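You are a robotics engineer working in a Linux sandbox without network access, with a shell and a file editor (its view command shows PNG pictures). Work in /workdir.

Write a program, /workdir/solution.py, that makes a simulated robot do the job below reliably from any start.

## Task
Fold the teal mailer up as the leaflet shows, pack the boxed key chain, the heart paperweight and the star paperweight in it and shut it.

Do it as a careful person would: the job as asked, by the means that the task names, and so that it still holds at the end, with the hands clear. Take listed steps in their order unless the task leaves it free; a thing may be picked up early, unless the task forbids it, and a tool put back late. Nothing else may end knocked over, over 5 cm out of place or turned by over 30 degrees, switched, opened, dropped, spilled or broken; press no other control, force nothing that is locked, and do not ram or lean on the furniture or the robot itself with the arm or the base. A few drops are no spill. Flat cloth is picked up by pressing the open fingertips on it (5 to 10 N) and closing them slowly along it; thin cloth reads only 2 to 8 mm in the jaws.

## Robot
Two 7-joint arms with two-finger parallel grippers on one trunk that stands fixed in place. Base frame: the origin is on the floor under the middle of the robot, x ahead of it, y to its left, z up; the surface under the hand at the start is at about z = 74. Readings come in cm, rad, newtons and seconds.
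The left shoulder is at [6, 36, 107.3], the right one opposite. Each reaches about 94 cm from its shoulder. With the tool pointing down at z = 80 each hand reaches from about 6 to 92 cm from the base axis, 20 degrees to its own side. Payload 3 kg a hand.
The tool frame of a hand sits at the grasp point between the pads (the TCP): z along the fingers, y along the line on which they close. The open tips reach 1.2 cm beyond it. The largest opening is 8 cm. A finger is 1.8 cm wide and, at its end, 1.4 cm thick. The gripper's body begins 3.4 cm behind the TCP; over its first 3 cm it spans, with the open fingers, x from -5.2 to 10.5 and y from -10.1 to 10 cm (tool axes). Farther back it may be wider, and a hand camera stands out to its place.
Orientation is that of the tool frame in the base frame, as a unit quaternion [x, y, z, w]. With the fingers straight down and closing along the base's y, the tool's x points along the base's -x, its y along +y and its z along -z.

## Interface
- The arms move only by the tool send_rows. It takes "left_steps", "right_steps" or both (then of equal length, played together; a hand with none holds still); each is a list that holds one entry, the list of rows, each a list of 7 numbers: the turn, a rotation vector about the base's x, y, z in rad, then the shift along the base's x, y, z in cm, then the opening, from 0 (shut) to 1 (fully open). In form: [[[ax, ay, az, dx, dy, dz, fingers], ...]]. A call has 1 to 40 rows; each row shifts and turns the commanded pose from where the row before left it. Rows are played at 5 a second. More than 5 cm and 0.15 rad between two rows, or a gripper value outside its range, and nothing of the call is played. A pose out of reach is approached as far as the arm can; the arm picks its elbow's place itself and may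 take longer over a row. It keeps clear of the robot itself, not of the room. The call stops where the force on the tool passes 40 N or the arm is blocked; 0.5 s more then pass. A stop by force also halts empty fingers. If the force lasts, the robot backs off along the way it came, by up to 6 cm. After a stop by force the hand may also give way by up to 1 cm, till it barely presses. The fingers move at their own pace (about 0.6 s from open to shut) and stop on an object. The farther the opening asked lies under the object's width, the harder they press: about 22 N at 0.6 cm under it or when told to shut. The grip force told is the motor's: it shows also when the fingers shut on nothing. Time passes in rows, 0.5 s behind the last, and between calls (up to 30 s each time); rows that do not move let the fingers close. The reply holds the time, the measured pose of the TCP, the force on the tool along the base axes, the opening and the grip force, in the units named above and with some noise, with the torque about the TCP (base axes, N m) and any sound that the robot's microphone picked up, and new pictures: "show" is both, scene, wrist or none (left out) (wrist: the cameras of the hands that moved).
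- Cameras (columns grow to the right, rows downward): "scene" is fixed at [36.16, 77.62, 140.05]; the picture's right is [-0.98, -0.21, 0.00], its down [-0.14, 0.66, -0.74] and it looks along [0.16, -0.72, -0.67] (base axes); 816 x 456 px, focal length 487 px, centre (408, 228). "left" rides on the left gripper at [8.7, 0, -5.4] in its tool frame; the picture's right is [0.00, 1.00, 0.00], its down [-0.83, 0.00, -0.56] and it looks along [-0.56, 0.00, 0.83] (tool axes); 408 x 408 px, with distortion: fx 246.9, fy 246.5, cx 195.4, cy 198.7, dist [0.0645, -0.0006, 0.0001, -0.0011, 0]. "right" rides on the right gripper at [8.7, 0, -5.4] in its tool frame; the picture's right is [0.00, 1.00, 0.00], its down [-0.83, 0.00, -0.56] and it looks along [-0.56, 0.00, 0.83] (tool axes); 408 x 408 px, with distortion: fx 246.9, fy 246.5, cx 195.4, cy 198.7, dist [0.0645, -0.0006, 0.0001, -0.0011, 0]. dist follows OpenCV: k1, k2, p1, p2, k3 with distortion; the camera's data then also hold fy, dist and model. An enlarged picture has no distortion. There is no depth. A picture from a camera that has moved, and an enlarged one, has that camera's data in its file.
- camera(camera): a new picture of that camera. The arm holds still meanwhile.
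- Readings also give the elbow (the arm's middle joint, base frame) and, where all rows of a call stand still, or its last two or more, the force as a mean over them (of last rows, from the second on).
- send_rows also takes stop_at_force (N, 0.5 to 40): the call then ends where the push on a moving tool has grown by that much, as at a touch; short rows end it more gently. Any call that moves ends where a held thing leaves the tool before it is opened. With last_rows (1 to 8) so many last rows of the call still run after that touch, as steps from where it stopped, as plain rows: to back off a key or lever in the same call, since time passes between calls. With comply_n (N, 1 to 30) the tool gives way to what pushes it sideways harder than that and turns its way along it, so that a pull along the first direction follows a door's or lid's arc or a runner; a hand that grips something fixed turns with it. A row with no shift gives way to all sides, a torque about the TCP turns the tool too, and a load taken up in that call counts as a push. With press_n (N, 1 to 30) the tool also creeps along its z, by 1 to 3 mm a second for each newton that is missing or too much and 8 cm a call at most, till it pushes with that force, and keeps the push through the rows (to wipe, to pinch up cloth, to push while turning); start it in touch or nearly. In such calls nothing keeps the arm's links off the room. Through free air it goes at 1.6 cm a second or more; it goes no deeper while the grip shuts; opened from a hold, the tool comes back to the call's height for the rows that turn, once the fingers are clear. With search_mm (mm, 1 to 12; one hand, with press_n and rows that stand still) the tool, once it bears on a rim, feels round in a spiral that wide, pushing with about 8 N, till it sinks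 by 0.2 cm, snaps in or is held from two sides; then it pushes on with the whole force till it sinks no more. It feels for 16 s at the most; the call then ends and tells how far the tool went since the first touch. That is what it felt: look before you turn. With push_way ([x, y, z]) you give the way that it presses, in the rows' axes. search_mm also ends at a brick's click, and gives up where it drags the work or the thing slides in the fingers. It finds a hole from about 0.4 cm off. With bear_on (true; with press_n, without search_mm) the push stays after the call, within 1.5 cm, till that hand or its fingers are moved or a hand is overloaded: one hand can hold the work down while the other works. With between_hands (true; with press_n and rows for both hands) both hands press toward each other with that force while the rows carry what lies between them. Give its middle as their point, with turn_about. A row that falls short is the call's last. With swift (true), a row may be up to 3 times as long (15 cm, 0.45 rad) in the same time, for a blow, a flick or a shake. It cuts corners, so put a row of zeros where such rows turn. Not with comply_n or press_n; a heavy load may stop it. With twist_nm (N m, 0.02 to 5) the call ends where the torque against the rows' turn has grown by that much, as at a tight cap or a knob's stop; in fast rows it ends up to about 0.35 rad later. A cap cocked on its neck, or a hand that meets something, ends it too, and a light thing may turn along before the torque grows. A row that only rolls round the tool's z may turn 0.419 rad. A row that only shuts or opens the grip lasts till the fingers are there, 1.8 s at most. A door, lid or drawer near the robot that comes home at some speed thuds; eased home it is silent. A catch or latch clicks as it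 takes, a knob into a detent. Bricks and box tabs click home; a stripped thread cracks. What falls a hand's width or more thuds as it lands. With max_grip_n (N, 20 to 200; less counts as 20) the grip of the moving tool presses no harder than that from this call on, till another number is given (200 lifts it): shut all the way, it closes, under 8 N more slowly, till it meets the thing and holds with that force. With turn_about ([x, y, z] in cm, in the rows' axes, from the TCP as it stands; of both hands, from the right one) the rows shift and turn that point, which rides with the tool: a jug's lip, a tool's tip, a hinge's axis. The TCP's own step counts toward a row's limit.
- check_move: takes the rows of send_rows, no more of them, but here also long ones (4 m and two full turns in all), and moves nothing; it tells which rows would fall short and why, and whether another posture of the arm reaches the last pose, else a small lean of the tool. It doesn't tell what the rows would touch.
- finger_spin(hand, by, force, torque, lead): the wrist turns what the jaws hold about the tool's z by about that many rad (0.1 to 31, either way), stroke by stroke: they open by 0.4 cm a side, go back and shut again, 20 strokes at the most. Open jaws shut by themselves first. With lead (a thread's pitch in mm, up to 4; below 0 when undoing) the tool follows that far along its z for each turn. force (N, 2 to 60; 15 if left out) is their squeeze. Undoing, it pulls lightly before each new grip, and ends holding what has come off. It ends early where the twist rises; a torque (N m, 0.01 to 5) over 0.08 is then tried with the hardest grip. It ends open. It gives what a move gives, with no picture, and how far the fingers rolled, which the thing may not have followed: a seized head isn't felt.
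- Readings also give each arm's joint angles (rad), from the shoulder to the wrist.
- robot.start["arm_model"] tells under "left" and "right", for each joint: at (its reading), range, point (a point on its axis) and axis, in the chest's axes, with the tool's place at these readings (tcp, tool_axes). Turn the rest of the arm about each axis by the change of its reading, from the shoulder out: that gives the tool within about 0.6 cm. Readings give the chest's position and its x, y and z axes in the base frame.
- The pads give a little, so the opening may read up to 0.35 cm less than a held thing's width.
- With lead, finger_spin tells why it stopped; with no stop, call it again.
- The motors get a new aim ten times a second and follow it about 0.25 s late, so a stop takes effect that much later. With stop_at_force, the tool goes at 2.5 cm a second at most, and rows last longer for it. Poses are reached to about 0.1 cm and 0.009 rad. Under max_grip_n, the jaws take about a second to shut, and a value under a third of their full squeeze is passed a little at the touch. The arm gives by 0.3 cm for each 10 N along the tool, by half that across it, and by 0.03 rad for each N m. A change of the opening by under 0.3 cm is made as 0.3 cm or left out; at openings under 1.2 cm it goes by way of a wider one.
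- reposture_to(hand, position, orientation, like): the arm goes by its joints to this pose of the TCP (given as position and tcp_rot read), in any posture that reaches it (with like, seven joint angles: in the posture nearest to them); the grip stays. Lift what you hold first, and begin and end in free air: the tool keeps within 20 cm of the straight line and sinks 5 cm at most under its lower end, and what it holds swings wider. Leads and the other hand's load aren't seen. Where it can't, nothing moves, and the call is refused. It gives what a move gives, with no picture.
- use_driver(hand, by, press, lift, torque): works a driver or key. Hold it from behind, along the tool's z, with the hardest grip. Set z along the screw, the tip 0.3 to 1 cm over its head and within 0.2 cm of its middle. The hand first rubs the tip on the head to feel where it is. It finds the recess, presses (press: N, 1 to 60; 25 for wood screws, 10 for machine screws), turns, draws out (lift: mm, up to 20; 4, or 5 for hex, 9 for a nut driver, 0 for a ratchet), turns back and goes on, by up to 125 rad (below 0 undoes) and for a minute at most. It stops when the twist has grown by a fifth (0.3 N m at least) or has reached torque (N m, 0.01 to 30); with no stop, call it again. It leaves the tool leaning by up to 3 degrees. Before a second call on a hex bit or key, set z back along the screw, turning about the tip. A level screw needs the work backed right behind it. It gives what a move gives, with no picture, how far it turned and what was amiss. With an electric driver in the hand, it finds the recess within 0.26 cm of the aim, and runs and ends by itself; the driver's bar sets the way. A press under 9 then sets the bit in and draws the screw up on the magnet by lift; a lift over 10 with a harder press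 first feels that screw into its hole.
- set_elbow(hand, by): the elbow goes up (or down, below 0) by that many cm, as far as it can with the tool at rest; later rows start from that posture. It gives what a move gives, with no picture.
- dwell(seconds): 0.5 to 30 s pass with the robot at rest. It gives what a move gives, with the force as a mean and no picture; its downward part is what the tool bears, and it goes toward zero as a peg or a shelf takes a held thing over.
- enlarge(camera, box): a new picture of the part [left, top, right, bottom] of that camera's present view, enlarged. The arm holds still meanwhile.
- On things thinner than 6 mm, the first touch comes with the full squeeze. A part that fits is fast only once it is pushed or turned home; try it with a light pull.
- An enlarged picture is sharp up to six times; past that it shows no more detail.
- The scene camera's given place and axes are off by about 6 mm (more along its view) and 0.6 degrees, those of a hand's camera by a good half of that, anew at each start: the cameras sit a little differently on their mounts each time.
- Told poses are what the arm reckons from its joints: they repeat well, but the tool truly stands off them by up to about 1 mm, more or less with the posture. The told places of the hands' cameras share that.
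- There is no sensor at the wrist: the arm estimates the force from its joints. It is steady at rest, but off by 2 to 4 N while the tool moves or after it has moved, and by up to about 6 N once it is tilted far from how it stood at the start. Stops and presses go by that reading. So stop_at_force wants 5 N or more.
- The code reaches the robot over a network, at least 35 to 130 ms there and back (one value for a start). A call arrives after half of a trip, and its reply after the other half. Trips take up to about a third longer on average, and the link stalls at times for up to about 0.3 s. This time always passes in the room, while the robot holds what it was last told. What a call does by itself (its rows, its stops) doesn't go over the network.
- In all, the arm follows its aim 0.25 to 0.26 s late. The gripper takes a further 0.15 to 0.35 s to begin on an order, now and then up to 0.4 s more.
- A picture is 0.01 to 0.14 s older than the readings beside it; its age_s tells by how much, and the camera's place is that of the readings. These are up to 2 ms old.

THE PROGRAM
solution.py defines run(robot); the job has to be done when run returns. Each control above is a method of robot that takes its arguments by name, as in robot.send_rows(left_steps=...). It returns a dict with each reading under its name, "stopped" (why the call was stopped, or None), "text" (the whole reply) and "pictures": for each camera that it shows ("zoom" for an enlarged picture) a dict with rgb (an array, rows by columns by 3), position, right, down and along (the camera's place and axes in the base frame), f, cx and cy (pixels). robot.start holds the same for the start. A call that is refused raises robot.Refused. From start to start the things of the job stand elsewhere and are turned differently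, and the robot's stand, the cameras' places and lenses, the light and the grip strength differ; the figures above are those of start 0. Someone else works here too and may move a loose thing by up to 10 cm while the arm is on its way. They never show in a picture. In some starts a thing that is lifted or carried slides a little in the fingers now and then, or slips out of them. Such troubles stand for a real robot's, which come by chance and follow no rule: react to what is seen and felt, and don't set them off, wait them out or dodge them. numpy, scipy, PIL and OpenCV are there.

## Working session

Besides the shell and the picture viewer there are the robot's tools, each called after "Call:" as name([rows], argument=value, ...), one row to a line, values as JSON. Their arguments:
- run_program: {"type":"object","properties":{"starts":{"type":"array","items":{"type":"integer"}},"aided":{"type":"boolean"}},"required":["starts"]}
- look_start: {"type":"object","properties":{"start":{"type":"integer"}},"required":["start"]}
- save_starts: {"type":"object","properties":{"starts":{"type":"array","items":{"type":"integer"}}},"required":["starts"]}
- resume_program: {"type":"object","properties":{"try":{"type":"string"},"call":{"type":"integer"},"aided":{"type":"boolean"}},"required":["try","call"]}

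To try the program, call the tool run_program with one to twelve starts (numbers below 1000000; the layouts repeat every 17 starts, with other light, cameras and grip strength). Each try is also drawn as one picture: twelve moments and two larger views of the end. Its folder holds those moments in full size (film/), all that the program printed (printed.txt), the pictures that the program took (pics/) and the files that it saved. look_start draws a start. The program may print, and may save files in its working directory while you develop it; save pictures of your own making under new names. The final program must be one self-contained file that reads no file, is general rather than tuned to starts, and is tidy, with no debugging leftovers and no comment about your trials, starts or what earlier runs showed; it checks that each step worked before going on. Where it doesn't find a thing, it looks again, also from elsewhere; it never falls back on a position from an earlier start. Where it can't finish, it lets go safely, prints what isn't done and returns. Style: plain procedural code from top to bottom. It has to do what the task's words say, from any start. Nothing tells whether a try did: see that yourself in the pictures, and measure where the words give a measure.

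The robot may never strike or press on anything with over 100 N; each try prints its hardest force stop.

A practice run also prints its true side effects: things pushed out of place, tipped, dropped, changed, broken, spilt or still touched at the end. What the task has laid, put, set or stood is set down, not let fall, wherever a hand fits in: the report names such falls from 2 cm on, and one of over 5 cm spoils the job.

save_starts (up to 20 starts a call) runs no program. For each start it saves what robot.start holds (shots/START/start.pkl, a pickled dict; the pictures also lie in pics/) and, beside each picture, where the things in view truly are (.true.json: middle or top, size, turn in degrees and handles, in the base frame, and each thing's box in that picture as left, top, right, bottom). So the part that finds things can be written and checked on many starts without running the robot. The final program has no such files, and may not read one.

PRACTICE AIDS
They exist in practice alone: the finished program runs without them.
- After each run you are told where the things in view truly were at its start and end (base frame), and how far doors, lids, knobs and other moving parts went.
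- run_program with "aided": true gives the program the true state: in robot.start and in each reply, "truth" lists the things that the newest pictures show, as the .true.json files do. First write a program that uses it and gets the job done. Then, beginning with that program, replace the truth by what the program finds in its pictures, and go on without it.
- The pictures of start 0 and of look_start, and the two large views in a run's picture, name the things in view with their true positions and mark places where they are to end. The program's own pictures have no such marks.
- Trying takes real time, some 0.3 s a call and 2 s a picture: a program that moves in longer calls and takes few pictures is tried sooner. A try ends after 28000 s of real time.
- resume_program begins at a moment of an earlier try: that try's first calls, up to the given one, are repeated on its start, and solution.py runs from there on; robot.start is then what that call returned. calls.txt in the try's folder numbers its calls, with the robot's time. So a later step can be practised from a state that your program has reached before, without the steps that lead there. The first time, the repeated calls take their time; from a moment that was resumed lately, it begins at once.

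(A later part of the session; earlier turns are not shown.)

```bash
cd /workdir/dev/v2; cat e_sides.py f_lid.py g_run.py z_dev.py; cat ../tv.py
```

```text
# ---------------------------------------------------------------- the ears and the side walls

def fold_front_ear(side):
    """Push the ear round with the shut fingers, far past square, so that it stays in."""
    axes = turn(Y, side * 12) @ tool(-Z, -Y)

    def behind(angle):
        out, normal = vec(side * cos(angle), sin(angle), 0), vec(side * sin(angle), -cos(angle), 0)
        return vec(side * 9.5, -6.15, 5.45) + out * 3.9 + normal * (HALF + np.abs(normal @ axes) @ (0.9, 1.5, 0))

    def push(angle):
        return step(side, behind(angle), axes, pace=2)

    move(hover(side) + step(side, behind(-62) + vec(side * 6, -2, 5), axes, 0) + step(side, behind(-62) - Y * 1.5, pace=2))
    move(through(push, [[-62], [162]], 12) + step(side, rows=12)); tell('ear in')
    move(through(push, [[162], [85]], 4) + step(side, vec(side * 16, -1, 10))); tell('ear free')
    job.angle['front ear', side] = 90


def back_hand(side, x, y, opening, pace=1.5, z=3.8):
    """From the side, with the jaws across the back wall; y is where the front finger's pad is."""
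    axes = turn(X, -2.5) @ turn(Y, side * 60) @ tool(-Z, -side * X)
    return step(side, vec(side * x, y + opening / 2 + 0.3, z), axes, opening, pace)


def hold_back(side):
    """Push the back ear round with the front finger and pinch it on the back wall, which then stands square."""
    move(back_hand(side, 22, 10.5, 0, 4, 9) + back_hand(side, 19, 10.5, 0, 3) + back_hand(side, 15.2, 10.5, 0))
    move(back_hand(side, 15.2, 7, 0) + back_hand(side, 14, 4, 0))
    move(back_hand(side, 12.4, 2.8, 6.5, 0.5) + step(side, rows=2) + back_hand(side, 9.5, 2.8, 6.5, 1))
    move(back_hand(side, 7.9, 3.6, 5.5, 1))
    move(back_hand(side, 7.9, 6, 0, 0.4) + step(side, rows=10) + back_hand(side, 7.9, 6, 0, 0.2, 3.35))
    job.angle.update({'back': 87, 'lid': -52, ('back ear', side): 172}); tell('ear squeezed')
    need(0.4 < width(side) < 0.8, 'the back wall and its ear are not in the jaws')


def release_back(side):
    move(back_hand(side, 7.9, 4, 4, 0.5) + back_hand(side, 12.5, 3, 6, 2) + back_hand(side, 19, 3, 6, 4, 8) + hover(side))
    job.angle['back ear', side] = 104


def side_hand(side, x, z, lean, offset, y=-0.5):
    """Jaws along the box's length, leaning outward; (x, z) is on the fingertips' line, offset cm outward of its middle."""
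    tilt = turn(Y, side * lean)
    return vec(side * x, y, z) + tilt @ vec(-side * offset, 0, 1.2), tilt @ tool(-Z, -Y)


def raise_side(side, end):
    """The other hand, on the front or back wall, tips the box, so that a finger gets under the side's end and can swing it up."""
    other = -side
    place, axes = aim_of(other)

    def tipped(angle):
        edge, tilt = vec(0, -end * 6.3, 0), turn(X, end * angle)
        return step(other, edge + tilt @ (place + Z * 0.5 - edge), tilt @ axes, pace=1.2)

    def under(angle, lean, y=-0.5):
        return side_hand(side, 9.82 + 14.9 * cos(angle) - 2.2 * sin(lean), HALF + 14.9 * sin(angle) - 2.2 * cos(lean), lean, 3.25, y)

    def swing(*pose):
        return step(side, *under(*pose), pace=2.5)

    ready, leaning = under(11, 30, end * 2.7)
    move(step(side, ready + vec(side * 3.5, 0, 6), leaning, 6.5))
    move(both(tipped(0) + tipped(12) + tipped(24), step(side, ready + side * X * 3, pace=2))); tell('lifted')
    move(step(side, ready + side * X * 0.4, pace=1))
    move(step(side, *under(18, 30, end * 2.7), pace=0.6) + both(swing(22, 30, end * 3), tipped(12)) + tipped(0)
         + step(other, place, pace=0.25)); tell('down')
    move(through(swing, [(22, 30, end * 3), (55, 28, -0.5), (95, 0, -0.5)], 6) + step(side, rows=8)); tell('upright')
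    last = under(45, 15)[0]
    move(through(swing, [(95, 0), (45, 15)], 4) + step(side, last + Z * 4) + step(side, last + vec(side * 9, 0, 4), opening=3.3)); tell('let go')
    job.angle['outer', side] = 45


def roll_side(side):
    """Bend the inner wall over with the inner finger while the outer finger backs the outer wall; squeeze and press its tabs home."""
    def bend(x, z, lean):
        return step(side, *side_hand(side, x, z, lean, -3.05), pace=1.2)

    def straddle(z, opening):
        return step(side, *side_hand(side, 9.97, z, 0, max(opening, 0.94) / 2), opening, pace=0.3, rows=3)

    job.heard = 0
    move(bend(21, 9.5, 15) + bend(14, 11.5, 15) + bend(9.5, 11.8, 15))
    move(bend(7.3, 11.3, 17) + bend(6.5, 9.8, 20) + bend(6.5, 7.9, 20)); tell('180')
    move(bend(5.5, 7.6, 20) + bend(5.3, 5.8, 8))
    move(bend(5.3, 3.6, 0)); tell('down')
    move(straddle(3.4, 2) + straddle(3.4, 0.9) + step(side, rows=3)); tell('w 0.9')
    move(straddle(2.3, 0.9)); tell('pressed')
    move(straddle(2.6, 0.9) + step(side, opening=2.5, rows=4) + step(side, vec(side * 9.5, -0.5, 12), pace=2) + hover(side)); tell('off')
    job.angle.update({(name, side): 90 for name in ('outer', 'top', 'inner', 'front ear', 'back ear')})
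    look(side, ('outer', side), 'lid', ('wing', side))
    need(job.angle['outer', side] > 82, 'the side wall does not stay up')


def fold_sides():
    fold_front_ear(LEFT)
    hold_back(LEFT)
    release_front(RIGHT)
    hold_back(RIGHT)
    release_back(LEFT)
    move(back_hand(RIGHT, 7.9, 6, 0, 0.2, 3.1))
    look(LEFT, 'lid', ('front ear', LEFT), ('back ear', LEFT))
    move(hover(LEFT))
    raise_side(LEFT, BACK)
    roll_side(LEFT)
    move(hover(LEFT))
    hold_front(LEFT, 88.5)
    release_back(RIGHT)
    look(RIGHT, 'lid', ('front ear', RIGHT), ('back ear', RIGHT))
    fold_front_ear(RIGHT)
    raise_side(RIGHT, FRONT)
    roll_side(RIGHT)


# ---------------------------------------------------------------- the lid

def fold_wing(side):
    """Break the wing's crease with a pinch, then squeeze the wing almost flat on the lid, so that it stays square."""
    origin, axes = lid_frame(88, job.angle['lid'] + job.angle['back'] - 84)
    start = job.angle['wing', side]

    def pinch(angle, away=0, opening=None):
        out = axes @ vec(side * cos(angle), 0, sin(angle))
        back = out * cos(30) + axes[:, 1] * sin(30)
        return step(side, origin + axes @ vec(side * 8.68, 7.2, 0) + out * 5.7 + back * away, tool(-back, -axes[:, 1]), opening, pace=2.5)

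    def straddle(x, height, opening, pace=1.2):
        back = side * X * cos(12) + axes[:, 1] * sin(12)
        return step(side, origin + axes @ vec(side * x, 7.4, height - opening / 2) + back * 1.2, tool(-back, -axes[:, 1]), opening, pace)

    start = max(start, 8)
    move(hover(side) + pinch(start + 35, 7.3, 6) + pinch(start, 5.3) + pinch(start) + pinch(start, opening=0) + step(side, rows=4)); tell('wing pinched')
    need(width(side) > 0.12, 'the wing is not in the jaws')
    move(through(pinch, [[start], [90]], 8) + step(side, rows=6))
    move(through(pinch, [[90], [55]], 3) + pinch(55, opening=3) + step(side, rows=3) + pinch(48, 4.3))
    move(straddle(17, 4.5, 6.5, 3) + straddle(14.5, 3.2, 6.5) + straddle(8, 3.2, 6.5))
    move(straddle(6.5, 3.2, 4, 0.5) + straddle(5.1, 2.4, 2.7, 0.6) + straddle(4.9, 1.05, 1.2, 0.3) + step(side, rows=15)); tell('wing squeezed')
    move(straddle(5.5, 3, 4, 0.5) + straddle(9.5, 3.5, 6) + straddle(15, 4.5, 6, 3) + hover(side)); tell('wing done')
    job.angle['wing', side] = 92


def on_tuck(lid, tuck, reach):
    """A point of the tuck's middle line, the way along the tuck and its outer normal."""
    origin, axes = lid_frame(88, lid)
    along, outer = (turn(X, 88 + lid + tuck) @ way for way in (Y, -Z))
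    return origin + axes[:, 1] * 11.96 + along * reach, along, outer


def crease_tuck(side):
    """Pinch the tuck's edge and bend it over; the lid is left leaning back."""
    def hand(lid, tuck, opening=0, reach=5.7, shift=0, off=0):
        """Shift and off move and turn the hand toward the tuck's inner side."""
        place, along, outer = on_tuck(lid, tuck, reach)
        back = turn(X, off) @ along * cos(27) + side * X * sin(27)
        return step(side, place + side * X * 2.5 - turn(X, off) @ outer * shift, tool(-back, -side * X), opening, pace=2)

    lid = job.angle['lid'] + job.angle['back'] - 88
    move(hover(side) + hand(lid + 22, 0, 7, 7.5, 0, -20 - lid) + hand(lid + 8, 0, 7, 7.5, 1, -6 - lid) + hand(lid, 0, 7, 5.4, 1, 2 - lid))
    move(through(hand, [(lid, 0, 7, 5.4, 2.3, 2 - lid), (-28, 0, 7, 5.5, 3.1, 12)], 4) + hand(-28, 0, off=8) + step(side, rows=4)); tell('tuck pinched')
    need(width(side) > 0.12, 'the tuck is not in the jaws')
    move(through(hand, [(-28, 8), (-48, 60), (-78, 122)], 5) + step(side, rows=12)); tell('tuck bent')
    move(through(hand, [(-78, 122), (-55, 68)], 5) + step(side, opening=3, rows=4) + hand(-52, 66, 3, 12)); tell('tuck free')
    job.angle.update({'lid': -55, 'tuck': 64})
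    look(side, 'lid', 'tuck')
    need(job.angle['tuck'] > 50, 'the tuck does not stay bent')


def fold_flaps():
    fold_wing(RIGHT)
    hold_front(RIGHT, 88.5)
    release_front(LEFT)
    look(LEFT, 'lid', ('wing', LEFT), ('wing', RIGHT))
    fold_wing(LEFT)
    look(LEFT, 'lid')
    crease_tuck(LEFT)
    move(lookout(LEFT, 26))
    release_front(RIGHT)


def pack(name, x, y, z):
    """Set a thing down in the box; the hand leans, as it is longer than the box."""
    pick(name)
    axes = turn(Y, -np.sign(x) * 12) @ tool(-Z, -Y)
    move(base_step(RIGHT, job.aim[RIGHT][0] + Z * 2.5, pace=1.5) + step(RIGHT, vec(24, -1, 4.2), tool(-Z, -Y))
         + step(RIGHT, vec(20, -1, 11)) + step(RIGHT, vec(x + 4, y, 11), axes))
    measure(LEFT, 'lid', 'tuck')
    move(step(RIGHT, vec(x, y, 11), axes) + step(RIGHT, vec(x, y, z + 1.5), pace=2))
    move(step(RIGHT, vec(x, y, z), pace=0.5), stop_at_force=15); tell('in')
    need(width(RIGHT) > THINGS[name][2] - 1.4, 'the %s has slipped from the jaws' % name)
    move(step(RIGHT, opening=width(RIGHT) + 1.2, rows=4) + step(RIGHT, vec(x, y, 13), pace=2) + hover(RIGHT)); tell('packed')


def shut():
    """Swing the lid over from the side, straddle the corner of lid and tuck, lead the tuck in and press the lid home."""
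    def hand(lid, on_lid, slant, opening, x=6.9, lean=90, pace=2.5):
        """The back finger is on the lid, on_lid cm from the corner; the jaws' line makes the angle slant with the lid."""
        place, _, outer = on_tuck(lid, 0, -on_lid)
        across, apex = (turn(X, 88 + lid + slant) @ way for way in (Y, -Z))
        place = place + outer * HALF + across * opening / 2 + apex * 0.9 + X * x
        return step(RIGHT, place, turn(Y, lean - 90) @ tool(-X, apex), opening, pace)

    measure(LEFT, 'lid', 'tuck', ('wing', RIGHT))
    look(RIGHT, 'lid', 'tuck', ('wing', LEFT), held=False)
    move(hover(LEFT) + step(LEFT, vec(-18.5, 0, 13.6), turn(Y, -85) @ tool(-Z, X), 7))
    measure(RIGHT, 'lid', 'tuck')
    move(step(LEFT, vec(-10.5, 0, 9.2), turn(Y, -85) @ tool(-Z, X), pace=2) + step(LEFT, vec(-10.5, 0, 8.32), pace=0.2)); tell('holds')
    move(hover(RIGHT) + hand(-20, 3, 112, 0, 22, 50, 4) + hand(-75, 3, 167, 0, 16, 80, 4) + hand(-92, 3, 184, 0, 13, 82) + hand(-92, 3, 184, 0, 6.9, 82))
    move(hand(-70, 3, 162, 0) + through(hand, [(-70, 3, 162, 0), (-25, 2.5, 80, 0), (28, 1.8, 0, 0)], 4)); tell('28')
    move(hand(28, 1.8, 0, 5.1, pace=0.8) + step(RIGHT, rows=3))
    move(through(hand, [(28, 1.8, 0, 5.1), (30, 1.8, 47, 5.1), (42, 4.2, 62, 5.1)], 4)); tell('42')
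    move(through(hand, [(42, 4.2, 62, 5.1), (57, 4.3, 62, 5.1), (66, 5.1, 41, 5.1)], 4)); tell('66')
    move(through(hand, [(66, 5.1, 41, 5.1), (76, 3.6, 16, 5.1), (86, 3.4, 6, 5.1)], 4))
    move(hand(92.5, 3.4, -0.5, 5.1, 6.9, 82, 0.3) + step(RIGHT, rows=25)); tell('pressed')
    for side in (RIGHT, LEFT):
        place = aim_of(side)[0]
        move(step(side, place + Z * 3, pace=1) + step(side, place + vec(side * 9, 0, 6)) + hover(side))
    job.angle.update({'lid': 90, 'tuck': 90}); tell('shut')
    look(RIGHT, 'lid', 'tuck', held=False)
    need(job.angle['lid'] > 85, 'the lid does not stay shut')


def pack_all():
    for name, *place in (('boxed key chain', -3.6, 0.3, 3.3), ('heart paperweight', 2.8, -2.2, 3.3), ('star paperweight', 4.2, 2.2, 3.5)):
        pack(name, *place)


def begin(robot):
    job.robot, job.reading, job.heard, job.things = robot, dict(robot.start), 0, {}
    job.aim = {side: (*measured(side), width(side)) for side in HAND}
    job.origin, job.yaw, job.angle = WORK_PLACE, WORK_YAW, dict.fromkeys(PANELS, 0.0)
    job.camera_error = {side: np.zeros(6) for side in HAND}


def run(robot):
    begin(robot)
    try:
        for stage in (survey, clear_table, raise_walls, fold_sides, fold_flaps, pack_all, shut)[:STAGES]:
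            stage()
    except Failed as failure:
        print('not done:', failure); tell('FAILED')


import pickle
STAGES = 9
SHORT = {'front wall': 'F', 'back wall': 'B', 'lid': 'lid', 'tuck flap': 'tuck', 'front ear': 'fe', 'back ear': 'be', 'lid wing': 'w', 'outer wall': 'o', 'wall top': 't', 'inner wall': 'i'}
LONG = {'front': 'front wall', 'back': 'back wall', 'lid': 'lid', 'tuck': 'tuck flap', 'front ear': 'front ear', 'back ear': 'back ear', 'wing': 'lid wing', 'outer': 'outer wall', 'top': 'wall top', 'inner': 'inner wall'}
dev = SimpleNamespace(calls=0, truth={}, fresh={}, told={}, views=0)
is_sim = lambda: type(job.robot).__module__ == 'sim'
long_name = lambda n: LONG[n] if isinstance(n, str) else HAND[n[1]] + ' ' + LONG[n[0]]
short_name = lambda n: SHORT.get(n) or n[0] + SHORT[n.split(' ', 1)[1]]


def watch(reply):
    dev.calls += 1
    text = ' / '.join(l[:200] for l in reply.get('text', '').split('\n') if l and 'joints allow' not in l and not l.startswith(('left_', 'right_', 'time_s', 'chest', 'taken', 'truth', 'stops so far')))
    if text: print('   ', text)
    if reply.get('pictures') or is_sim():
        dev.fresh = {t['name'].replace('teal mailer ', ''): t for t in reply.get('truth') or []}
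        dev.truth.update(dev.fresh)


def keep_view(view, picture):
    if is_sim(): return
    dev.views += 1
    state = {k: v for k, v in vars(job).items() if k not in ('robot', 'reading')}
    reading = {k: v for k, v in job.reading.items() if k not in ('pictures', 'arm_model', 'text', 'truth')}
    picture = dict(picture, rgb=cv2.imencode('.png', picture['rgb'])[1])
    pickle.dump((view.side, picture, reading, state, dev.fresh, dev.calls), open('view%02d.pkl' % dev.views, 'wb'))


def offset():
    m = dev.truth.get('teal mailer')
    if not m: return ''
    d = turn(Z, -job.yaw) @ (vec(*m['centre']) - job.origin)
    return 'd %.1f,%.1f,%.1f %.0f/%d' % (*d, wrap(m['yaw'] - job.yaw), m.get('tilt', 0))


def seen(quality, creases):
    true = lambda n: '%.0f' % dev.fresh[long_name(n)]['now'] if long_name(n) in dev.fresh else '?'
    print('  v%d q%.2f' % (dev.views, quality), offset() if 'teal mailer' in dev.fresh else 'at %.1f,%.1f %.1f' % (*job.origin[:2], job.yaw), ' '.join('%s%.0f/%s' % (short_name(long_name(n)), job.angle[n], true(n)) for n in creases))


def things_seen(found):
    def err(n, p, yaw):
        t = dev.fresh.get(n)
        return '%.1f,%.1f %.0f' % (*p[:2], yaw) if not t else 'e%.1f,%.1f %.0f' % (*(p[:2] - t['centre'][:2]), wrap(yaw - t['yaw'] - 90 * (n[0] == 'b'), THINGS[n][1]))
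    print('  v%d' % dev.views, '; '.join('%s %.2f %s' % (n[:3], q, err(n, p, yaw)) for n, (q, p, yaw) in found.items()))


def tell(tag, picture=1, **view):
    if picture and not is_sim() and 'truth' in job.robot.start:
        note(job.robot.camera(camera='scene'))
    now = {short_name(n): t['now'] for n, t in dev.truth.items() if 'now' in t}
    ch = {n: a for n, a in now.items() if abs(a - dev.told.get(n, 0)) > 1.5}
    dev.told.update(ch)
    F = ' '.join('%s %s w%.2f' % (HAND[s][0].upper(), ','.join('%.0f' % f for f in turn(Z, -job.yaw) @ job.reading[HAND[s] + '_ft_force']), width(s)) for s in HAND)
    print('#%d' % dev.calls, '%3.0f %s: %s |' % (job.reading['time_s'], tag, offset()), ' '.join('%s%.0f' % x for x in ch.items()), '|', F, job.robot.report() if is_sim() else '')
    if is_sim() and getattr(job.robot, 'film', False):
        job.robot.snap(tag, **{**job.robot.view, **view})
"""tv.py START FIRST LAST [view]: run stages of v2 in the replica"""
import sys,pickle,glob; sys.path.insert(0,'/workdir/dev')
import sim,numpy as np
g={}; exec(compile(''.join(open(f).read() for f in sorted(glob.glob('/workdir/dev/v2/[a-z]_*.py'))),'prog','exec'),g); globals().update(g)
ST=[survey,clear_table,raise_walls,fold_sides,fold_flaps,pack_all,shut]
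def new(**kw):
    r=sim.Robot(**kw); r.args=kw; r.film=True; r.view={}; return r
def keep(r,name): pickle.dump((r.args,r.save(),{k:v for k,v in vars(job).items() if k!='robot'}),open(f'/workdir/tmp/{name}.pkl','wb'))
def resume(name):
    args,z,d=pickle.load(open(f'/workdir/tmp/{name}.pkl','rb')); r=new(**args); r.load(z); vars(job).update(d,robot=r); return r
if __name__=='__main__':
    s,a,b=map(int,sys.argv[1:4])
    if a==0: r=new(start=s); begin(r)
    else: r=resume('v%d_%d'%(s,a-1))
    if len(sys.argv)>4: r.view=eval(sys.argv[4])
    try:
        for k in range(a,b+1): r.frames=[]; ST[k](); keep(r,'v%d_%d'%(s,k))
    except Failed as e: print('FAILED',e); tell('failed')
    finally:
        if r.frames: r.sheet(cols=4)
        import cv2; cv2.imwrite('/workdir/tmp/b.png',r.last[...,::-1])
```

```bash
cd /workdir/dev; cat sim.py
```

```text
"""Own replica of the mailer job (development only)."""
import numpy as np, mujoco, pickle, cv2, sys
from scipy.spatial.transform import Rotation as Rot
from scipy.spatial import ConvexHull
sys.path.insert(0,'/workdir/dev')
from layouts import truth as layout
T=0.145
def ext(P,z0=-T,z1=T): return [(x,y,z) for x,y in P for z in (z0,z1)]
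def rect(x0,x1,y0,y1): return [(x0,y0),(x1,y0),(x1,y1),(x0,y1)]
def panels():
    """name,parent,hinge point,axis,crease length,polygons (flat frame)"""
    P=[('front wall','base',(0,-6.15),(-1,0,0),19.2,[rect(-9.6,-1,-13.5,-6.2),rect(1,9.6,-13.5,-6.2),rect(-1,1,-12.5,-6.2)]),
       ('back wall','base',(0,6.15),(1,0,0),19.2,[rect(-9.6,9.6,6.2,13.4)]),
       ('lid','back wall',(0,13.44),(1,0,0),17.4,[rect(-8.68,8.68,13.5,25.38)]),
       ('tuck flap','lid',(0,25.4),(1,0,0),16.4,[rect(-8.2,8.2,25.45,30.05),rect(-6.2,6.2,30.05,32.05)]+[[(t*8.2,30.05),(t*7.6,31.45),(t*6.2,32.05),(t*6.2,30.05)] for t in (-1,1)])]
    for s,n in ((-1,'left'),(1,'right')):
        m=lambda Q,t=1:[(s*x,t*y) for x,y in Q]; ax=(0,-s,0)
        ear=[[(9.6,13.3),(12.9,13.0),(15.25,11.65),(9.6,11.65)],rect(9.6,15.25,6.9,11.65),[(15.25,6.9),(14.8,6.5),(9.6,6.5),(9.6,6.9)]]
        P+=[(n+' front ear','front wall',(s*9.5,0),ax,6.9,[m(e,-1) for e in ear]),(n+' back ear','back wall',(s*9.5,0),ax,6.9,[m(e) for e in ear]),
            (n+' lid wing','lid',(s*8.68,0),ax,11,[m([(8.72,13.75),(9.5,13.8),(11,14.5),(12.2,15.3),(13.5,16.7),(15.05,18.8),(8.72,18.8)]),m(rect(8.72,15.05,18.8,22.45)),m([(15.05,22.45),(8.72,24.7),(8.72,22.45)])]),
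            (n+' outer wall','base',(s*9.82,0),ax,12.5,[m(rect(9.87,17.12,-6.28,6.28))]),
            (n+' wall top',n+' outer wall',(s*17.15,0),ax,12.2,[m(rect(17.17,17.78,-5.95,5.95))]),
            (n+' inner wall',n+' wall top',(s*17.8,0),ax,11.7,[m([(17.83,-5.85),(24.9,-5.55),(24.9,5.55),(17.83,5.85)])])]
    return P
BASE=[rect(-8.95,8.95,-6.1,6.1)]+[[(s*x,y) for x,y in r] for s in (-1,1) for r in (rect(9.45,9.77,-6.1,6.1),rect(8.95,9.45,-1.95,1.95),rect(8.95,9.45,4.5,6.1),rect(8.95,9.45,-6.1,-4.5))]
def box(x0,x1,y0,y1,z0,z1): return ext(rect(x0,x1,y0,y1),z0,z1)
def cyl(r,z0,z1,cx=0,cy=0): return ext([(cx+r*np.cos(a),cy+r*np.sin(a)) for a in np.arange(10)*np.pi/5],z0,z1)
HAND={'palm':box(-2.0,2.0,-10.1,10.1,-3.5,-3.4)+box(-2.6,2.6,-10.2,10.2,-5,-4.5)+box(-3.15,3.15,-10.2,10.2,-8.5,-6.5)+box(-3.15,3.15,-8,8,-10,-9.9),
      'cam':box(6.8,10.3,-2.3,2.3,-8.5,-5.4)+box(7.2,8.2,-2.3,2.3,-4.4,-4.3),'bump':box(-5.3,-2,-1.6,1.6,-8,-4.7),'bracket':box(2,8,-1.5,1.5,-9.5,-6.5),'wrist':cyl(4.6,-27,-10)}
ITEMS={'boxed key chain':(5.2,8,.03),'heart paperweight':(4.6,4.4,.06),'star paperweight':(4.8,4.5,.05)}
HH=[(0.1,-2.45),(1.2,-1.55),(2,-0.45),(2.3,0.65),(2,1.55),(1.3,1.95),(0.6,1.85),(0.1,1.3)]
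OUTLINE={'heart paperweight':HH+[(-x,y) for x,y in HH[::-1]],'star paperweight':[(r*np.sin(k*np.pi/5),r*np.cos(k*np.pi/5)) for k,r in enumerate([2.5,1.3]*5)]}
class Arm:
    def __init__(s,am,chest):
        s.at=np.array(am['at']); s.rng=np.array(am['range']); s.P=np.array(am['point'])+chest; s.A=np.array(am['axis']); s.A/=np.linalg.norm(s.A,axis=1)[:,None]
        s.tcp=np.array(am['tcp'])+chest; s.R0=Rot.from_matrix(np.array(am['tool_axes']).T).as_matrix()
        s.K=np.array([[[0,-a[2],a[1]],[a[2],0,-a[0]],[-a[1],a[0],0]] for a in s.A]); s.KK=s.K@s.K; s.q=s.at.copy()
    def fk(s,q):
        R=np.eye(3); t=np.zeros(3); P=np.zeros((7,3)); A=np.zeros((7,3)); d=q-s.at
        Q=np.eye(3)+np.sin(d)[:,None,None]*s.K+(1-np.cos(d))[:,None,None]*s.KK
        for i in range(7):
            P[i]=R@s.P[i]+t; A[i]=R@s.A[i]; R=R@Q[i]; t=P[i]-R@s.P[i]
        return R@s.tcp+t,R@s.R0,P,A
    def ik(s,p,R,q,it=12,pull=0.0):
        q=q.copy()
        for k in range(it):
            x,X,P,A=s.fk(q); e=np.r_[(p-x)/100,Rot.from_matrix(R@X.T).as_rotvec()*.3]
            if np.abs(e).max()<2e-4 and (k or not pull): break
            J=np.vstack([np.cross(A,x-P).T/100,A.T*.3]); w=np.ones(7)
            for _ in range(3):
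                Jw=J*w; G=Jw.T@np.linalg.inv(Jw@Jw.T+1e-4*np.eye(6)); dq=w*(G@e)
                if k==0 and pull: z=pull*(s.at-q)*w; dq+=z-w*(G@(J@z))
                dq*=min(1,.3/max(1e-9,np.abs(dq).max())); bad=(q+dq<s.rng[:,0])|(q+dq>s.rng[:,1])
                if not (bad&(w>0)).any(): break
                w[bad]=0
            q=np.clip(q+dq,*s.rng.T)
        x,X,P,A=s.fk(q); return q,np.linalg.norm(p-x),np.linalg.norm(Rot.from_matrix(R@X.T).as_rotvec())
    def balls(s,q):
        x,X,P,A=s.fk(q); z=X[:,2]; B=[]
        seg=lambda a,b,r,n:[B.append([*(a+(b-a)*t),r]) for t in np.linspace(0,1,n)]
        seg(P[0],P[2],7,4); seg(P[3]-A[3]*5,P[3]+A[3]*5,7,2); f=A[4]*np.sign(A[4]@(P[4]-P[3]))
        seg(P[4]-f*28,P[4]-f*10,6,4); seg(P[5]-A[5]*2,P[5]+A[5]*2,5.5,2); seg(x-z*25,x-z*13,5,4)
        for y in (-7,-3.5,0,3.5,7): B.append([*(x+X@[0,y,-6.6]),3.3])
        B.append([*(x+X@[8.5,0,-6]),2.7]); B.append([*(x+X@[0,0,-1]),1.8])
        return np.array(B)
class Robot:
    class Refused(Exception): pass
    def __init__(s,start=16,pose=None,mu=.55,grip=32,items=True,stiff=1.0,spots=None):
        st=pickle.load(open(f'/workdir/shots/{start%17}/start.pkl','rb')); L=layout(start%17); s.L=L
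        s.arm={h:Arm(st['arm_model'][h],np.array(st['chest position'])) for h in ('left','right')}
        c=pose or (*L['teal mailer']['centre'][:2],L['teal mailer']['yaw']); s.meshes=[]; s.V={}
        def geom(name,V,cls,extra=''):
            V=np.array(V,float); s.V[name]=V; lo,hi=V.min(0),V.max(0)
            if len(V)==8 and np.all(np.isclose(V,lo)|np.isclose(V,hi)):
                return f'<geom name="{name}" class="{cls}" type="box" pos="{f3((lo+hi)/200)}" size="{f3((hi-lo)/200)}" {extra}/>'
            s.meshes.append(f'<mesh name="{name}" vertex="{f3(V.ravel()/100)}"/>'); return f'<geom name="{name}" class="{cls}" type="mesh" mesh="{name}" {extra}/>'
        f3=lambda v:' '.join('%.6g'%x for x in v); s.P=panels()
        def kids(n):
            return ''.join(f'<body name="{a}"><joint name="{a}" pos="{hp[0]/100} {hp[1]/100} 0" axis="{f3(ax)}" range="-172 172" solreflimit="0.004 1" solimplimit="0.99 0.999 0.001" armature="2e-5" damping="0.002" solreffriction="0.004 1" solimpfriction="0.99 0.999 0.001" frictionloss="0.01"/>'+''.join(geom(f'{a}#{i}',ext(q),'card') for i,q in enumerate(Q))+kids(a)+'</body>' for a,b,hp,ax,l,Q in s.P if b==n)
        X=f'<body name="base" pos="{c[0]/100} {c[1]/100} {.74+T/100}" euler="0 0 {c[2]}"><freejoint/>'+''.join(geom(f'base#{i}',ext(q),'card') for i,q in enumerate(BASE))+kids('base')+'</body>'
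        eq=act=''; s.items=[n for n in ITEMS if n in L] if items else []
        for n in s.items:
            a,b,m=ITEMS[n]; t=L[n] if not spots else dict(centre=spots[s.items.index(n)][:2],yaw=spots[s.items.index(n)][2]); X+=f'<body name="{n}" pos="{t["centre"][0]/100} {t["centre"][1]/100} .748" euler="0 0 {t["yaw"]}"><freejoint/>'+geom(n+'#0',ext(OUTLINE[n],-.8,.8) if n in OUTLINE else box(-a/2,a/2,-b/2,b/2,-.8,.8),'item',f'mass="{m}"')+'</body>'
        for h in s.arm:
            ps=f'pos="{f3(np.array(st[h+"_position"])/100)}" quat="0 0 1 0"'
            X+=f'<body name="{h} aim" mocap="true" {ps}/><body name="{h}" gravcomp="1" {ps}><freejoint/><inertial pos="0 0 0" mass="2" diaginertia=".022 .022 .022"/>'+''.join(geom(f'{h} {k}#0',v,'hand') for k,v in HAND.items())
            for t,k in ((1,'a'),(-1,'b')):
                X+=f'<body name="{h} {k}" gravcomp="1"><inertial pos="0 0 0" mass=".05" diaginertia="1e-5 1e-5 1e-5"/><joint name="{h} {k}" type="slide" axis="0 {t} 0" range="0 .04" armature=".3"/>'+geom(f'{h} tip#{k}',box(-.9,.9,0,1.4*t,-.7,1.2),'hand')+geom(f'{h} shank#{k}',box(-.9,.9,.15*t,1.4*t,-.7,-.69)+box(-1.05,1.05,.15*t,2.6*t,-3.4,-3.39),'hand')+'</body>'
                act+=f'<position name="{h} {k}" joint="{h} {k}" kp="4800" kv="60" forcerange="-{grip} {grip}"/>'
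            X+='</body>'; eq+=f'<weld body1="{h} aim" body2="{h}" solref="-750 -36" solimp="0.5 0.5 0.01"/><joint joint1="{h} a" joint2="{h} b" solref="0.004 1" solimp="0.99 0.999 0.001"/>'
        xml=f'''<mujoco><option timestep="0.002" integrator="implicitfast" cone="elliptic" impratio="20" iterations="30"><flag multiccd="enable"/></option><default><geom friction="{mu} .005 .0001" solref="0.005 1" solimp="0.99 0.999 0.0003"/>
        <default class="card"><geom density="150" contype="1" conaffinity="3"/></default><default class="item"><geom contype="1" conaffinity="3"/></default><default class="hand"><geom contype="2" conaffinity="1" density="0"/></default></default>
        <asset>{''.join(s.meshes)}</asset><worldbody><geom name="table#0" type="plane" size="2 2 .1" pos="0 0 .74" contype="1" conaffinity="3" friction=".48 .005 .0001"/>{X}</worldbody><equality>{eq}</equality><actuator>{act}</actuator></mujoco>'''
        m=s.m=mujoco.MjModel.from_xml_string(xml); d=s.d=mujoco.MjData(m)
        s.N=[p[0] for p in s.P]; s.j=np.array([m.joint(n).id for n in s.N]); s.qa=m.jnt_qposadr[s.j]; s.da=m.jnt_dofadr[s.j]
        s.ks=np.array([p[4] for p in s.P])*1.15e-4*stiff; s.ref=np.zeros(16); s.top=np.zeros(16); s.sg=np.zeros(16)
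        s.gn=[m.geom(i).name for i in range(m.ngeom)]; s.ishand=np.array([n.startswith(('left ','right ')) and n.split()[1].split('#')[0] in (*HAND,'tip','shank') for n in s.gn])
        s.p={h:np.array(st[h+'_position']) for h in s.arm}; s.R={h:Rot.from_quat([0,1,0,0]) for h in s.arm}; s.g={h:8. for h in s.arm}; s.gw=dict(s.g); s.gq={h:[] for h in s.arm}
        for h in s.arm:
            for k in 'ab': d.joint(f'{h} {k}').qpos=.04; d.actuator(f'{h} {k}').ctrl=.04
        s.mid={h:m.body(h+' aim').mocapid[0] for h in s.arm}; s.bid={h:m.body(h).id for h in s.arm}
        s.ai={h:[m.actuator(f'{h} {k}').id for k in 'ab'] for h in s.arm}
        a=np.radians(c[2]); s.leaf=dict(centre=[c[0]-9*np.sin(a)+36.5,c[1]+9*np.cos(a)],yaw=90,size=[50,19,26.5])
        s.seed=start; s.hits={}; s.notes={}; s.calls=0; s.frames=[]; s.pull=0.02
        for _ in range(10): s.tick()
        s.start={**st,**s.reply(None)}; s.start['pictures']={}
    def crease(s):
        th=np.degrees(s.d.qpos[s.qa]); s.top=np.maximum(s.top,np.abs(th)); r=s.ref
        tg=.6*np.sign(th)*np.maximum(0,np.abs(th)-14); grow=((tg>r)&(th>14)&(th>r+14))|((tg<r)&(th<-14)&(th<r-14))
        r[grow]+=(tg-r)[grow]*.01/.8
        r[:]=np.where((r>0)&(th<r-31),th+31,r); r[:]=np.where((r<0)&(th>r+31),th-31,r)
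        k=s.ks*np.interp(s.top,[24,35,50,70],[3.8,2.6,1.6,1]); m=s.m
        for i in (7,13):
            if th[i]>85 and th[i:i+3].sum()>268 and s.sg[i]==0: s.sg[i]=1; s.heard='heard: click, click'
            if s.sg[i]: r[i:i+3]=90; k[i:i+3]=.05
        m.jnt_stiffness[s.j]=k*57.3; m.qpos_spring[s.qa]=np.radians(r); m.dof_frictionloss[s.da]=s.ks*np.interp(s.top,[5,30],[2,8])
    def tick(s):
        s.crease(); d=s.d
        for h in s.arm:
            q=s.gq[h]
            while q and q[0][0]<=d.time: s.g[h]=q.pop(0)[1]
            s.gw[h]+=np.clip((s.g[h] if s.g[h]>0 else -1.5)-s.gw[h],-.13,.13); d.ctrl[s.ai[h]]=s.gw[h]/200
        mujoco.mj_step(s.m,d,5)
    def watch(s):
        d=s.d; f=np.zeros(6)
        for i in range(d.ncon):
            a,b=d.contact.geom[i]
            if s.ishand[a] or s.ishand[b]:
                if s.ishand[b]: a,b=b,a
                mujoco.mj_contactForce(s.m,d,i,f)
                if f[0]>.02: k=(s.gn[a].split('#')[0],s.gn[b].split('#')[0]); s.hits[k]=max(s.hits.get(k,0),f[0])
        B={h:a.balls(a.q) for h,a in s.arm.items()}; l,r=B['left'],B['right']
        s.low('arms',(np.linalg.norm(l[:,None,:3]-r[None,:,:3],axis=2)-l[:,None,3]-r[None,:,3]).min())
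        for h,b in B.items():
            s.low(h[0]+' table',(b[:-11,2]-b[:-11,3]).min()-74); a=s.arm[h]; mg=np.minimum(a.q-a.rng[:,0],a.rng[:,1]-a.q); s.low(h[0]+' q%d'%(mg.argmin()+1),mg.min()*10)
            if s.leaf:
                t=s.leaf; u=Rot.from_euler('z',-t['yaw'],degrees=True).apply(b[:,:3]-[*t['centre'][:2],74]); w,dp,H=max(t['size'][:2])/2,min(t['size'][:2])/2,t['size'][2]
                if t['size'][0]<t['size'][1]: u=u[:,[1,0,2]]
                y=np.abs(u[:,1]); n=np.array([H,dp])/np.hypot(H,dp); gap=np.maximum((y-dp)*n[0]+u[:,2]*n[1],u[:,2]-H)
                s.low(h[0]+' leaflet',(np.hypot(np.maximum(np.abs(u[:,0])-w,0),np.maximum(gap,0))-b[:,3]).min())
    def contacts(s,least=.3):
        d=s.d; f=np.zeros(6); out={}; R=d.body('base').xmat.reshape(3,3)
        for i in range(d.ncon):
            a,b=d.contact.geom[i]; mujoco.mj_contactForce(s.m,d,i,f)
            if f[0]>least and 'table' not in s.gn[a]: out.setdefault(s.gn[a]+' | '+s.gn[b],[]).append('%.1f@%s'%(f[0],np.round(R.T@(d.contact.pos[i]-d.body('base').xpos)*100,2).tolist()))
        return '\n'.join('   '+k+' '+' '.join(v[:3]) for k,v in out.items())
    def low(s,k,v): s.notes[k]=min(s.notes.get(k,99),v)
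    def report(s):
        t=' '.join(f'{a[0].upper()}.{a.split()[1]}>{b.replace("left ","l ").replace("right ","r ")}:{f:.0f}' for (a,b),f in s.hits.items() if 'tip' not in a or 'table' in b)
        t+=' '+' '.join(f'[{k} {v:.1f}]' for k,v in s.notes.items() if v<(1.5 if ' q' in k else 3)); s.hits={}; s.notes={}; return t.strip()
    def force(s,h): return (s.d.xpos[s.bid[h]]-s.d.mocap_pos[s.mid[h]])*3000
    def truth(s):
        d=s.d; out=[]
        for n,b in [('teal mailer','base')]+[(n,n) for n in s.items]:
            R=d.body(b).xmat.reshape(3,3); out.append(dict(name=n,centre=np.round(d.body(b).xpos*100,2).tolist(),yaw=round(float(np.degrees(np.arctan2(R[1,0],R[0,0]))),1),tilt=round(np.degrees(np.arccos(min(1,R[2,2]))))))
        return out+[dict(name='teal mailer '+n,now=round(float(a),1)) for n,a in zip(s.N,np.degrees(d.qpos[s.qa]))]
    def reply(s,stop):
        d=s.d; r=dict(stopped=stop,text=s.__dict__.pop('heard',''),time_s=round(d.time,2),truth=s.truth(),pictures={})
        for h,a in s.arm.items():
            b=s.bid[h]; r[h+'_position']=np.round(d.xpos[b]*100,2).tolist(); r[h+'_tcp_rot']=list(d.xquat[b][[1,2,3,0]]); r[h+'_ft_force']=[round(float(x),1) for x in s.force(h)]; r[h+'_moment']=[0,0,0]
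            r[h+'_grip_width']=round(float(d.joint(h+' a').qpos[0]+d.joint(h+' b').qpos[0])*100,2); r[h+'_gripper_force']=round(float(abs(d.actuator_force[s.ai[h]].mean())),1); r[h+'_joint angles']=[round(float(x),3) for x in a.q]
        return r
    def aim(s,h,p,R): s.d.mocap_pos[s.mid[h]]=p/100; s.d.mocap_quat[s.mid[h]]=R.as_quat()[[3,0,1,2]]
    def wait(s,t):
        for i in range(int(round(t*100))):
            s.tick()
            if i%20==19: s.watch()
    def send_rows(s,left_steps=None,right_steps=None,show=None,stop_at_force=None,max_grip_n=None,**kw):
        assert not kw,kw
        rows={h:np.array(v[0],float) for h,v in (('left',left_steps),('right',right_steps)) if v}; s.calls+=1; stop=None; n=len(next(iter(rows.values())))
        for v in rows.values():
            if len(v)!=n or n>40 or np.linalg.norm(v[:,:3],axis=1).max()>.15 or np.linalg.norm(v[:,3:6],axis=1).max()>5 or v[:,6].min()<0 or v[:,6].max()>1: raise s.Refused('rows')
        F0={h:s.force(h) for h in rows}
        for i in range(n):
            W={}
            for h,v in rows.items():
                s.gq[h].append((s.d.time+.02,v[i,6]*8)); t=np.arange(1,21)[:,None]/20; p=s.p[h]+t*v[i,3:6]; R=Rot.from_rotvec(t*v[i,:3])*s.R[h]; W[h]=(p/100,R.as_quat()[:,[3,0,1,2]])
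                s.p[h]=p[-1]; s.R[h]=R[-1]; a=s.arm[h]
                if np.abs(v[i,:6]).max()>0:
                    a.q,e,er=a.ik(p[-1],R[-1].as_matrix(),a.q,pull=s.pull)
                    if e>.15 or er>.02: s.low(h[0]+' SHORT',-max(e,er*10))
            for k in range(20):
                for h,(p,q) in W.items(): s.d.mocap_pos[s.mid[h]]=p[k]; s.d.mocap_quat[s.mid[h]]=q[k]
                s.tick()
                if k%5==4 and any(np.linalg.norm(s.force(h))>40+150*np.linalg.norm(rows[h][i,3:6])/20 for h in rows): stop='force 40 N in row %d'%i; break
            s.watch()
            if stop: break
        if stop:
            for h in s.arm:
                b=s.bid[h]; s.p[h]=s.d.xpos[b]*100; s.R[h]=Rot.from_quat(s.d.xquat[b][[1,2,3,0]]); s.aim(h,s.p[h],s.R[h])
        s.wait(.6); return s.reply(stop)
    def dwell(s,seconds): s.wait(seconds); return s.reply(None)
    def camera(s,camera):
        s.wait(.1); r=s.reply(None)
        if camera=='scene': return r
        d=s.d; b=s.bid[camera]; R=d.xmat[b].reshape(3,3); e0=d.xpos[b]*100+R@[8.7,0,-5.4]; C0=np.array([[0,1,0],[-.8265,0,-.5629],[-.5629,0,.8265]])@R.T
        er=np.random.default_rng(s.seed*2+(camera=='left')).normal(size=6); e=e0+R@er[:3]*.3; C=Rot.from_rotvec(er[3:]*.005).as_matrix()@C0
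        im=np.full((408,408,3),(205,180,135),np.uint8); zb=np.zeros((408,408)); f=247.; parts=[]
        if not hasattr(s,'hull'): s.hull={n:ConvexHull(V).simplices for n,V in s.V.items()}
        for n,V in s.V.items():
            if n.startswith((camera+' cam',camera+' bracket')): continue
            b=s.m.geom(n).bodyid[0]; col=(25,25,25) if 'tip' in n else (200,200,205) if s.ishand[s.m.geom(n).id] else (235,235,230) if 'key' in n else (110,80,90) if 'heart' in n else (70,80,120) if 'star' in n else (15,110,115)
            tri=V[s.hull[n]]
            if 'paper' in n:
                P=OUTLINE[n[:-2]]; tri=np.concatenate([(lambda W:W[ConvexHull(W).simplices])(np.array(ext([(0,0),P[i-1],P[i]],-.8,.8))) for i in range(len(P))])
            parts.append(((tri@d.xmat[b].reshape(3,3).T+d.xpos[b]*100-e)@C.T,np.array(col)))
        for tri,col in parts:
            for Q in tri:
                if Q[:,2].min()<1: continue
                U=Q[:,:2]/Q[:,2:]*f+[195.4,198.7]; lo=np.maximum(U.min(0).astype(int),0); hi=np.minimum(U.max(0).astype(int)+2,408)
                if (hi<=lo).any(): continue
                N=np.cross(Q[1]-Q[0],Q[2]-Q[0]); nn=np.linalg.norm(N); k=N@Q[0]
                if nn<1e-9 or abs(k)<1e-9: continue
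                x,y=np.arange(lo[0],hi[0])[None],np.arange(lo[1],hi[1])[:,None]; E=[(U[i,0]-U[i-1,0])*(y-U[i,1])-(U[i,1]-U[i-1,1])*(x-U[i,0]) for i in range(3)]
                iz=(N[0]*(x-195.4)/f+N[1]*(y-198.7)/f+N[2])/k; sl=np.s_[lo[1]:hi[1],lo[0]:hi[0]]
                ok=(((E[0]>=0)&(E[1]>=0)&(E[2]>=0))|((E[0]<=0)&(E[1]<=0)&(E[2]<=0)))&(iz>zb[sl]); zb[sl][ok]=iz[ok]; im[sl][ok]=col*(.6+.4*abs(N@C[:,2])/nn)
        r['pictures']={camera:dict(rgb=im,position=e0,right=C0[0],down=C0[1],along=C0[2],f=f,fy=f,cx=195.4,cy=198.7,dist=np.zeros(5))}; s.last=im
        return r
    def check_move(s,left_steps=None,right_steps=None):
        bad=[]
        for h,v in (('left',left_steps),('right',right_steps)):
            if not v: continue
            a=s.arm[h]; q,p,R=a.q.copy(),s.p[h],s.R[h]
            for i,w in enumerate(np.array(v[0])):
                n=1+int(max(np.linalg.norm(w[:3])/.15,np.linalg.norm(w[3:6])/4))
                for k in range(n):
                    p=p+w[3:6]/n; R=Rot.from_rotvec(w[:3]/n)*R; q,e,er=a.ik(p,R.as_matrix(),q,pull=s.pull)
                if e>.15 or er>.02: bad.append('%d(%.1f)'%(i,e))
        return dict(text='short '+' '.join(bad) if bad else 'ok')
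    def save(s):
        st=np.zeros(mujoco.mj_stateSize(s.m,mujoco.mjtState.mjSTATE_INTEGRATION)); mujoco.mj_getState(s.m,s.d,st,mujoco.mjtState.mjSTATE_INTEGRATION)
        return (st,s.ref.copy(),np.c_[s.top,s.sg],dict(s.p),dict(s.R),dict(s.g),dict(s.gw),{h:a.q.copy() for h,a in s.arm.items()})
    def load(s,z):
        st,s.ref,s.top,s.p,s.R,s.g,s.gw,q=z; s.top,s.sg=s.top.T.copy(); mujoco.mj_setState(s.m,s.d,st,mujoco.mjtState.mjSTATE_INTEGRATION); s.crease(); mujoco.mj_forward(s.m,s.d)
        for h in q: s.arm[h].q=q[h]
        s.start={**s.start,**s.reply(None)}
    def draw(s,eye=(-40,-55,50),at=(0,4,6),size=(330,250),f=480,text=''):
        d=s.d; Rb=d.body('base').xmat.reshape(3,3); Z=Rot.from_euler('z',np.arctan2(Rb[1,0],Rb[0,0])).as_matrix(); c=d.body('base').xpos*[100,100,0]+[0,0,74]
        e=c+Z@eye; z=c+Z@at-e; z/=np.linalg.norm(z); x=np.cross(z,[0,0,1]); x/=np.linalg.norm(x); C=np.array([x,np.cross(z,x),z]); w,h=size
        im=np.full((h,w,3),(170,205,225),np.uint8); zb=np.zeros((h,w)); light=np.array([.3,-.5,.8])
        if not hasattr(s,'hull'): s.hull={n:ConvexHull(V).simplices for n,V in s.V.items()}
        for n,V in s.V.items():
            if 'wrist' in n: V=V.copy(); V[:,2]=np.maximum(V[:,2],-13)
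            g=s.m.geom(n); b=g.bodyid[0]; Q=(V@d.xmat[b].reshape(3,3).T+d.xpos[b]*100-e)@C.T; U=Q[:,:2]/Q[:,2:]*f+[w/2,h/2]
            col=np.array((90,90,90) if 'tip' in n or 'cam' in n else (240,200,200) if s.ishand[g.id] and n[0]=='l' else (200,200,250) if s.ishand[g.id] else (60,60,220) if 'ear#' in n else (60,200,220) if 'wing' in n else (200,100,200) if 'paper' in n or 'key' in n else (220,160,60) if 'inner' in n or 'tuck' in n else (150,160,20))
            for t in s.hull[n]:
                lo=np.maximum(U[t].min(0).astype(int),0); hi=np.minimum(U[t].max(0).astype(int)+2,[w,h])
                if (hi<=lo).any() or Q[t,2].min()<1: continue
                N=np.cross(Q[t[1]]-Q[t[0]],Q[t[2]]-Q[t[0]]); nn=np.linalg.norm(N); k=N@Q[t[0]]
                if nn<1e-9 or abs(k)<1e-9: continue
                mk=np.zeros((hi[1]-lo[1],hi[0]-lo[0]),np.uint8); cv2.fillConvexPoly(mk,np.round((U[t]-lo)*8).astype(np.int32),1,8,3)
                iz=np.clip((N[0]*(np.arange(lo[0],hi[0])[None]-w/2)/f+N[1]*(np.arange(lo[1],hi[1])[:,None]-h/2)/f+N[2])/k,1/Q[t,2].max(),1/Q[t,2].min())
                sl=np.s_[lo[1]:hi[1],lo[0]:hi[0]]; ok=(mk>0)&(iz>zb[sl]); zb[sl][ok]=iz[ok]; im[sl][ok]=col*(.45+.55*abs(N@C@Z@light)/nn)
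        cv2.putText(im,text,(3,12),0,.42,(0,0,0)); return im
    def snap(s,text='',**kw): s.frames.append(s.draw(text=text,**kw))
    def sheet(s,fn='/workdir/tmp/a.png',cols=3):
        F=s.frames+[s.frames[0]*0]*(-len(s.frames)%cols); cv2.imwrite(fn,np.vstack([np.hstack(F[i:i+cols]) for i in range(0,len(F),cols)]))
```

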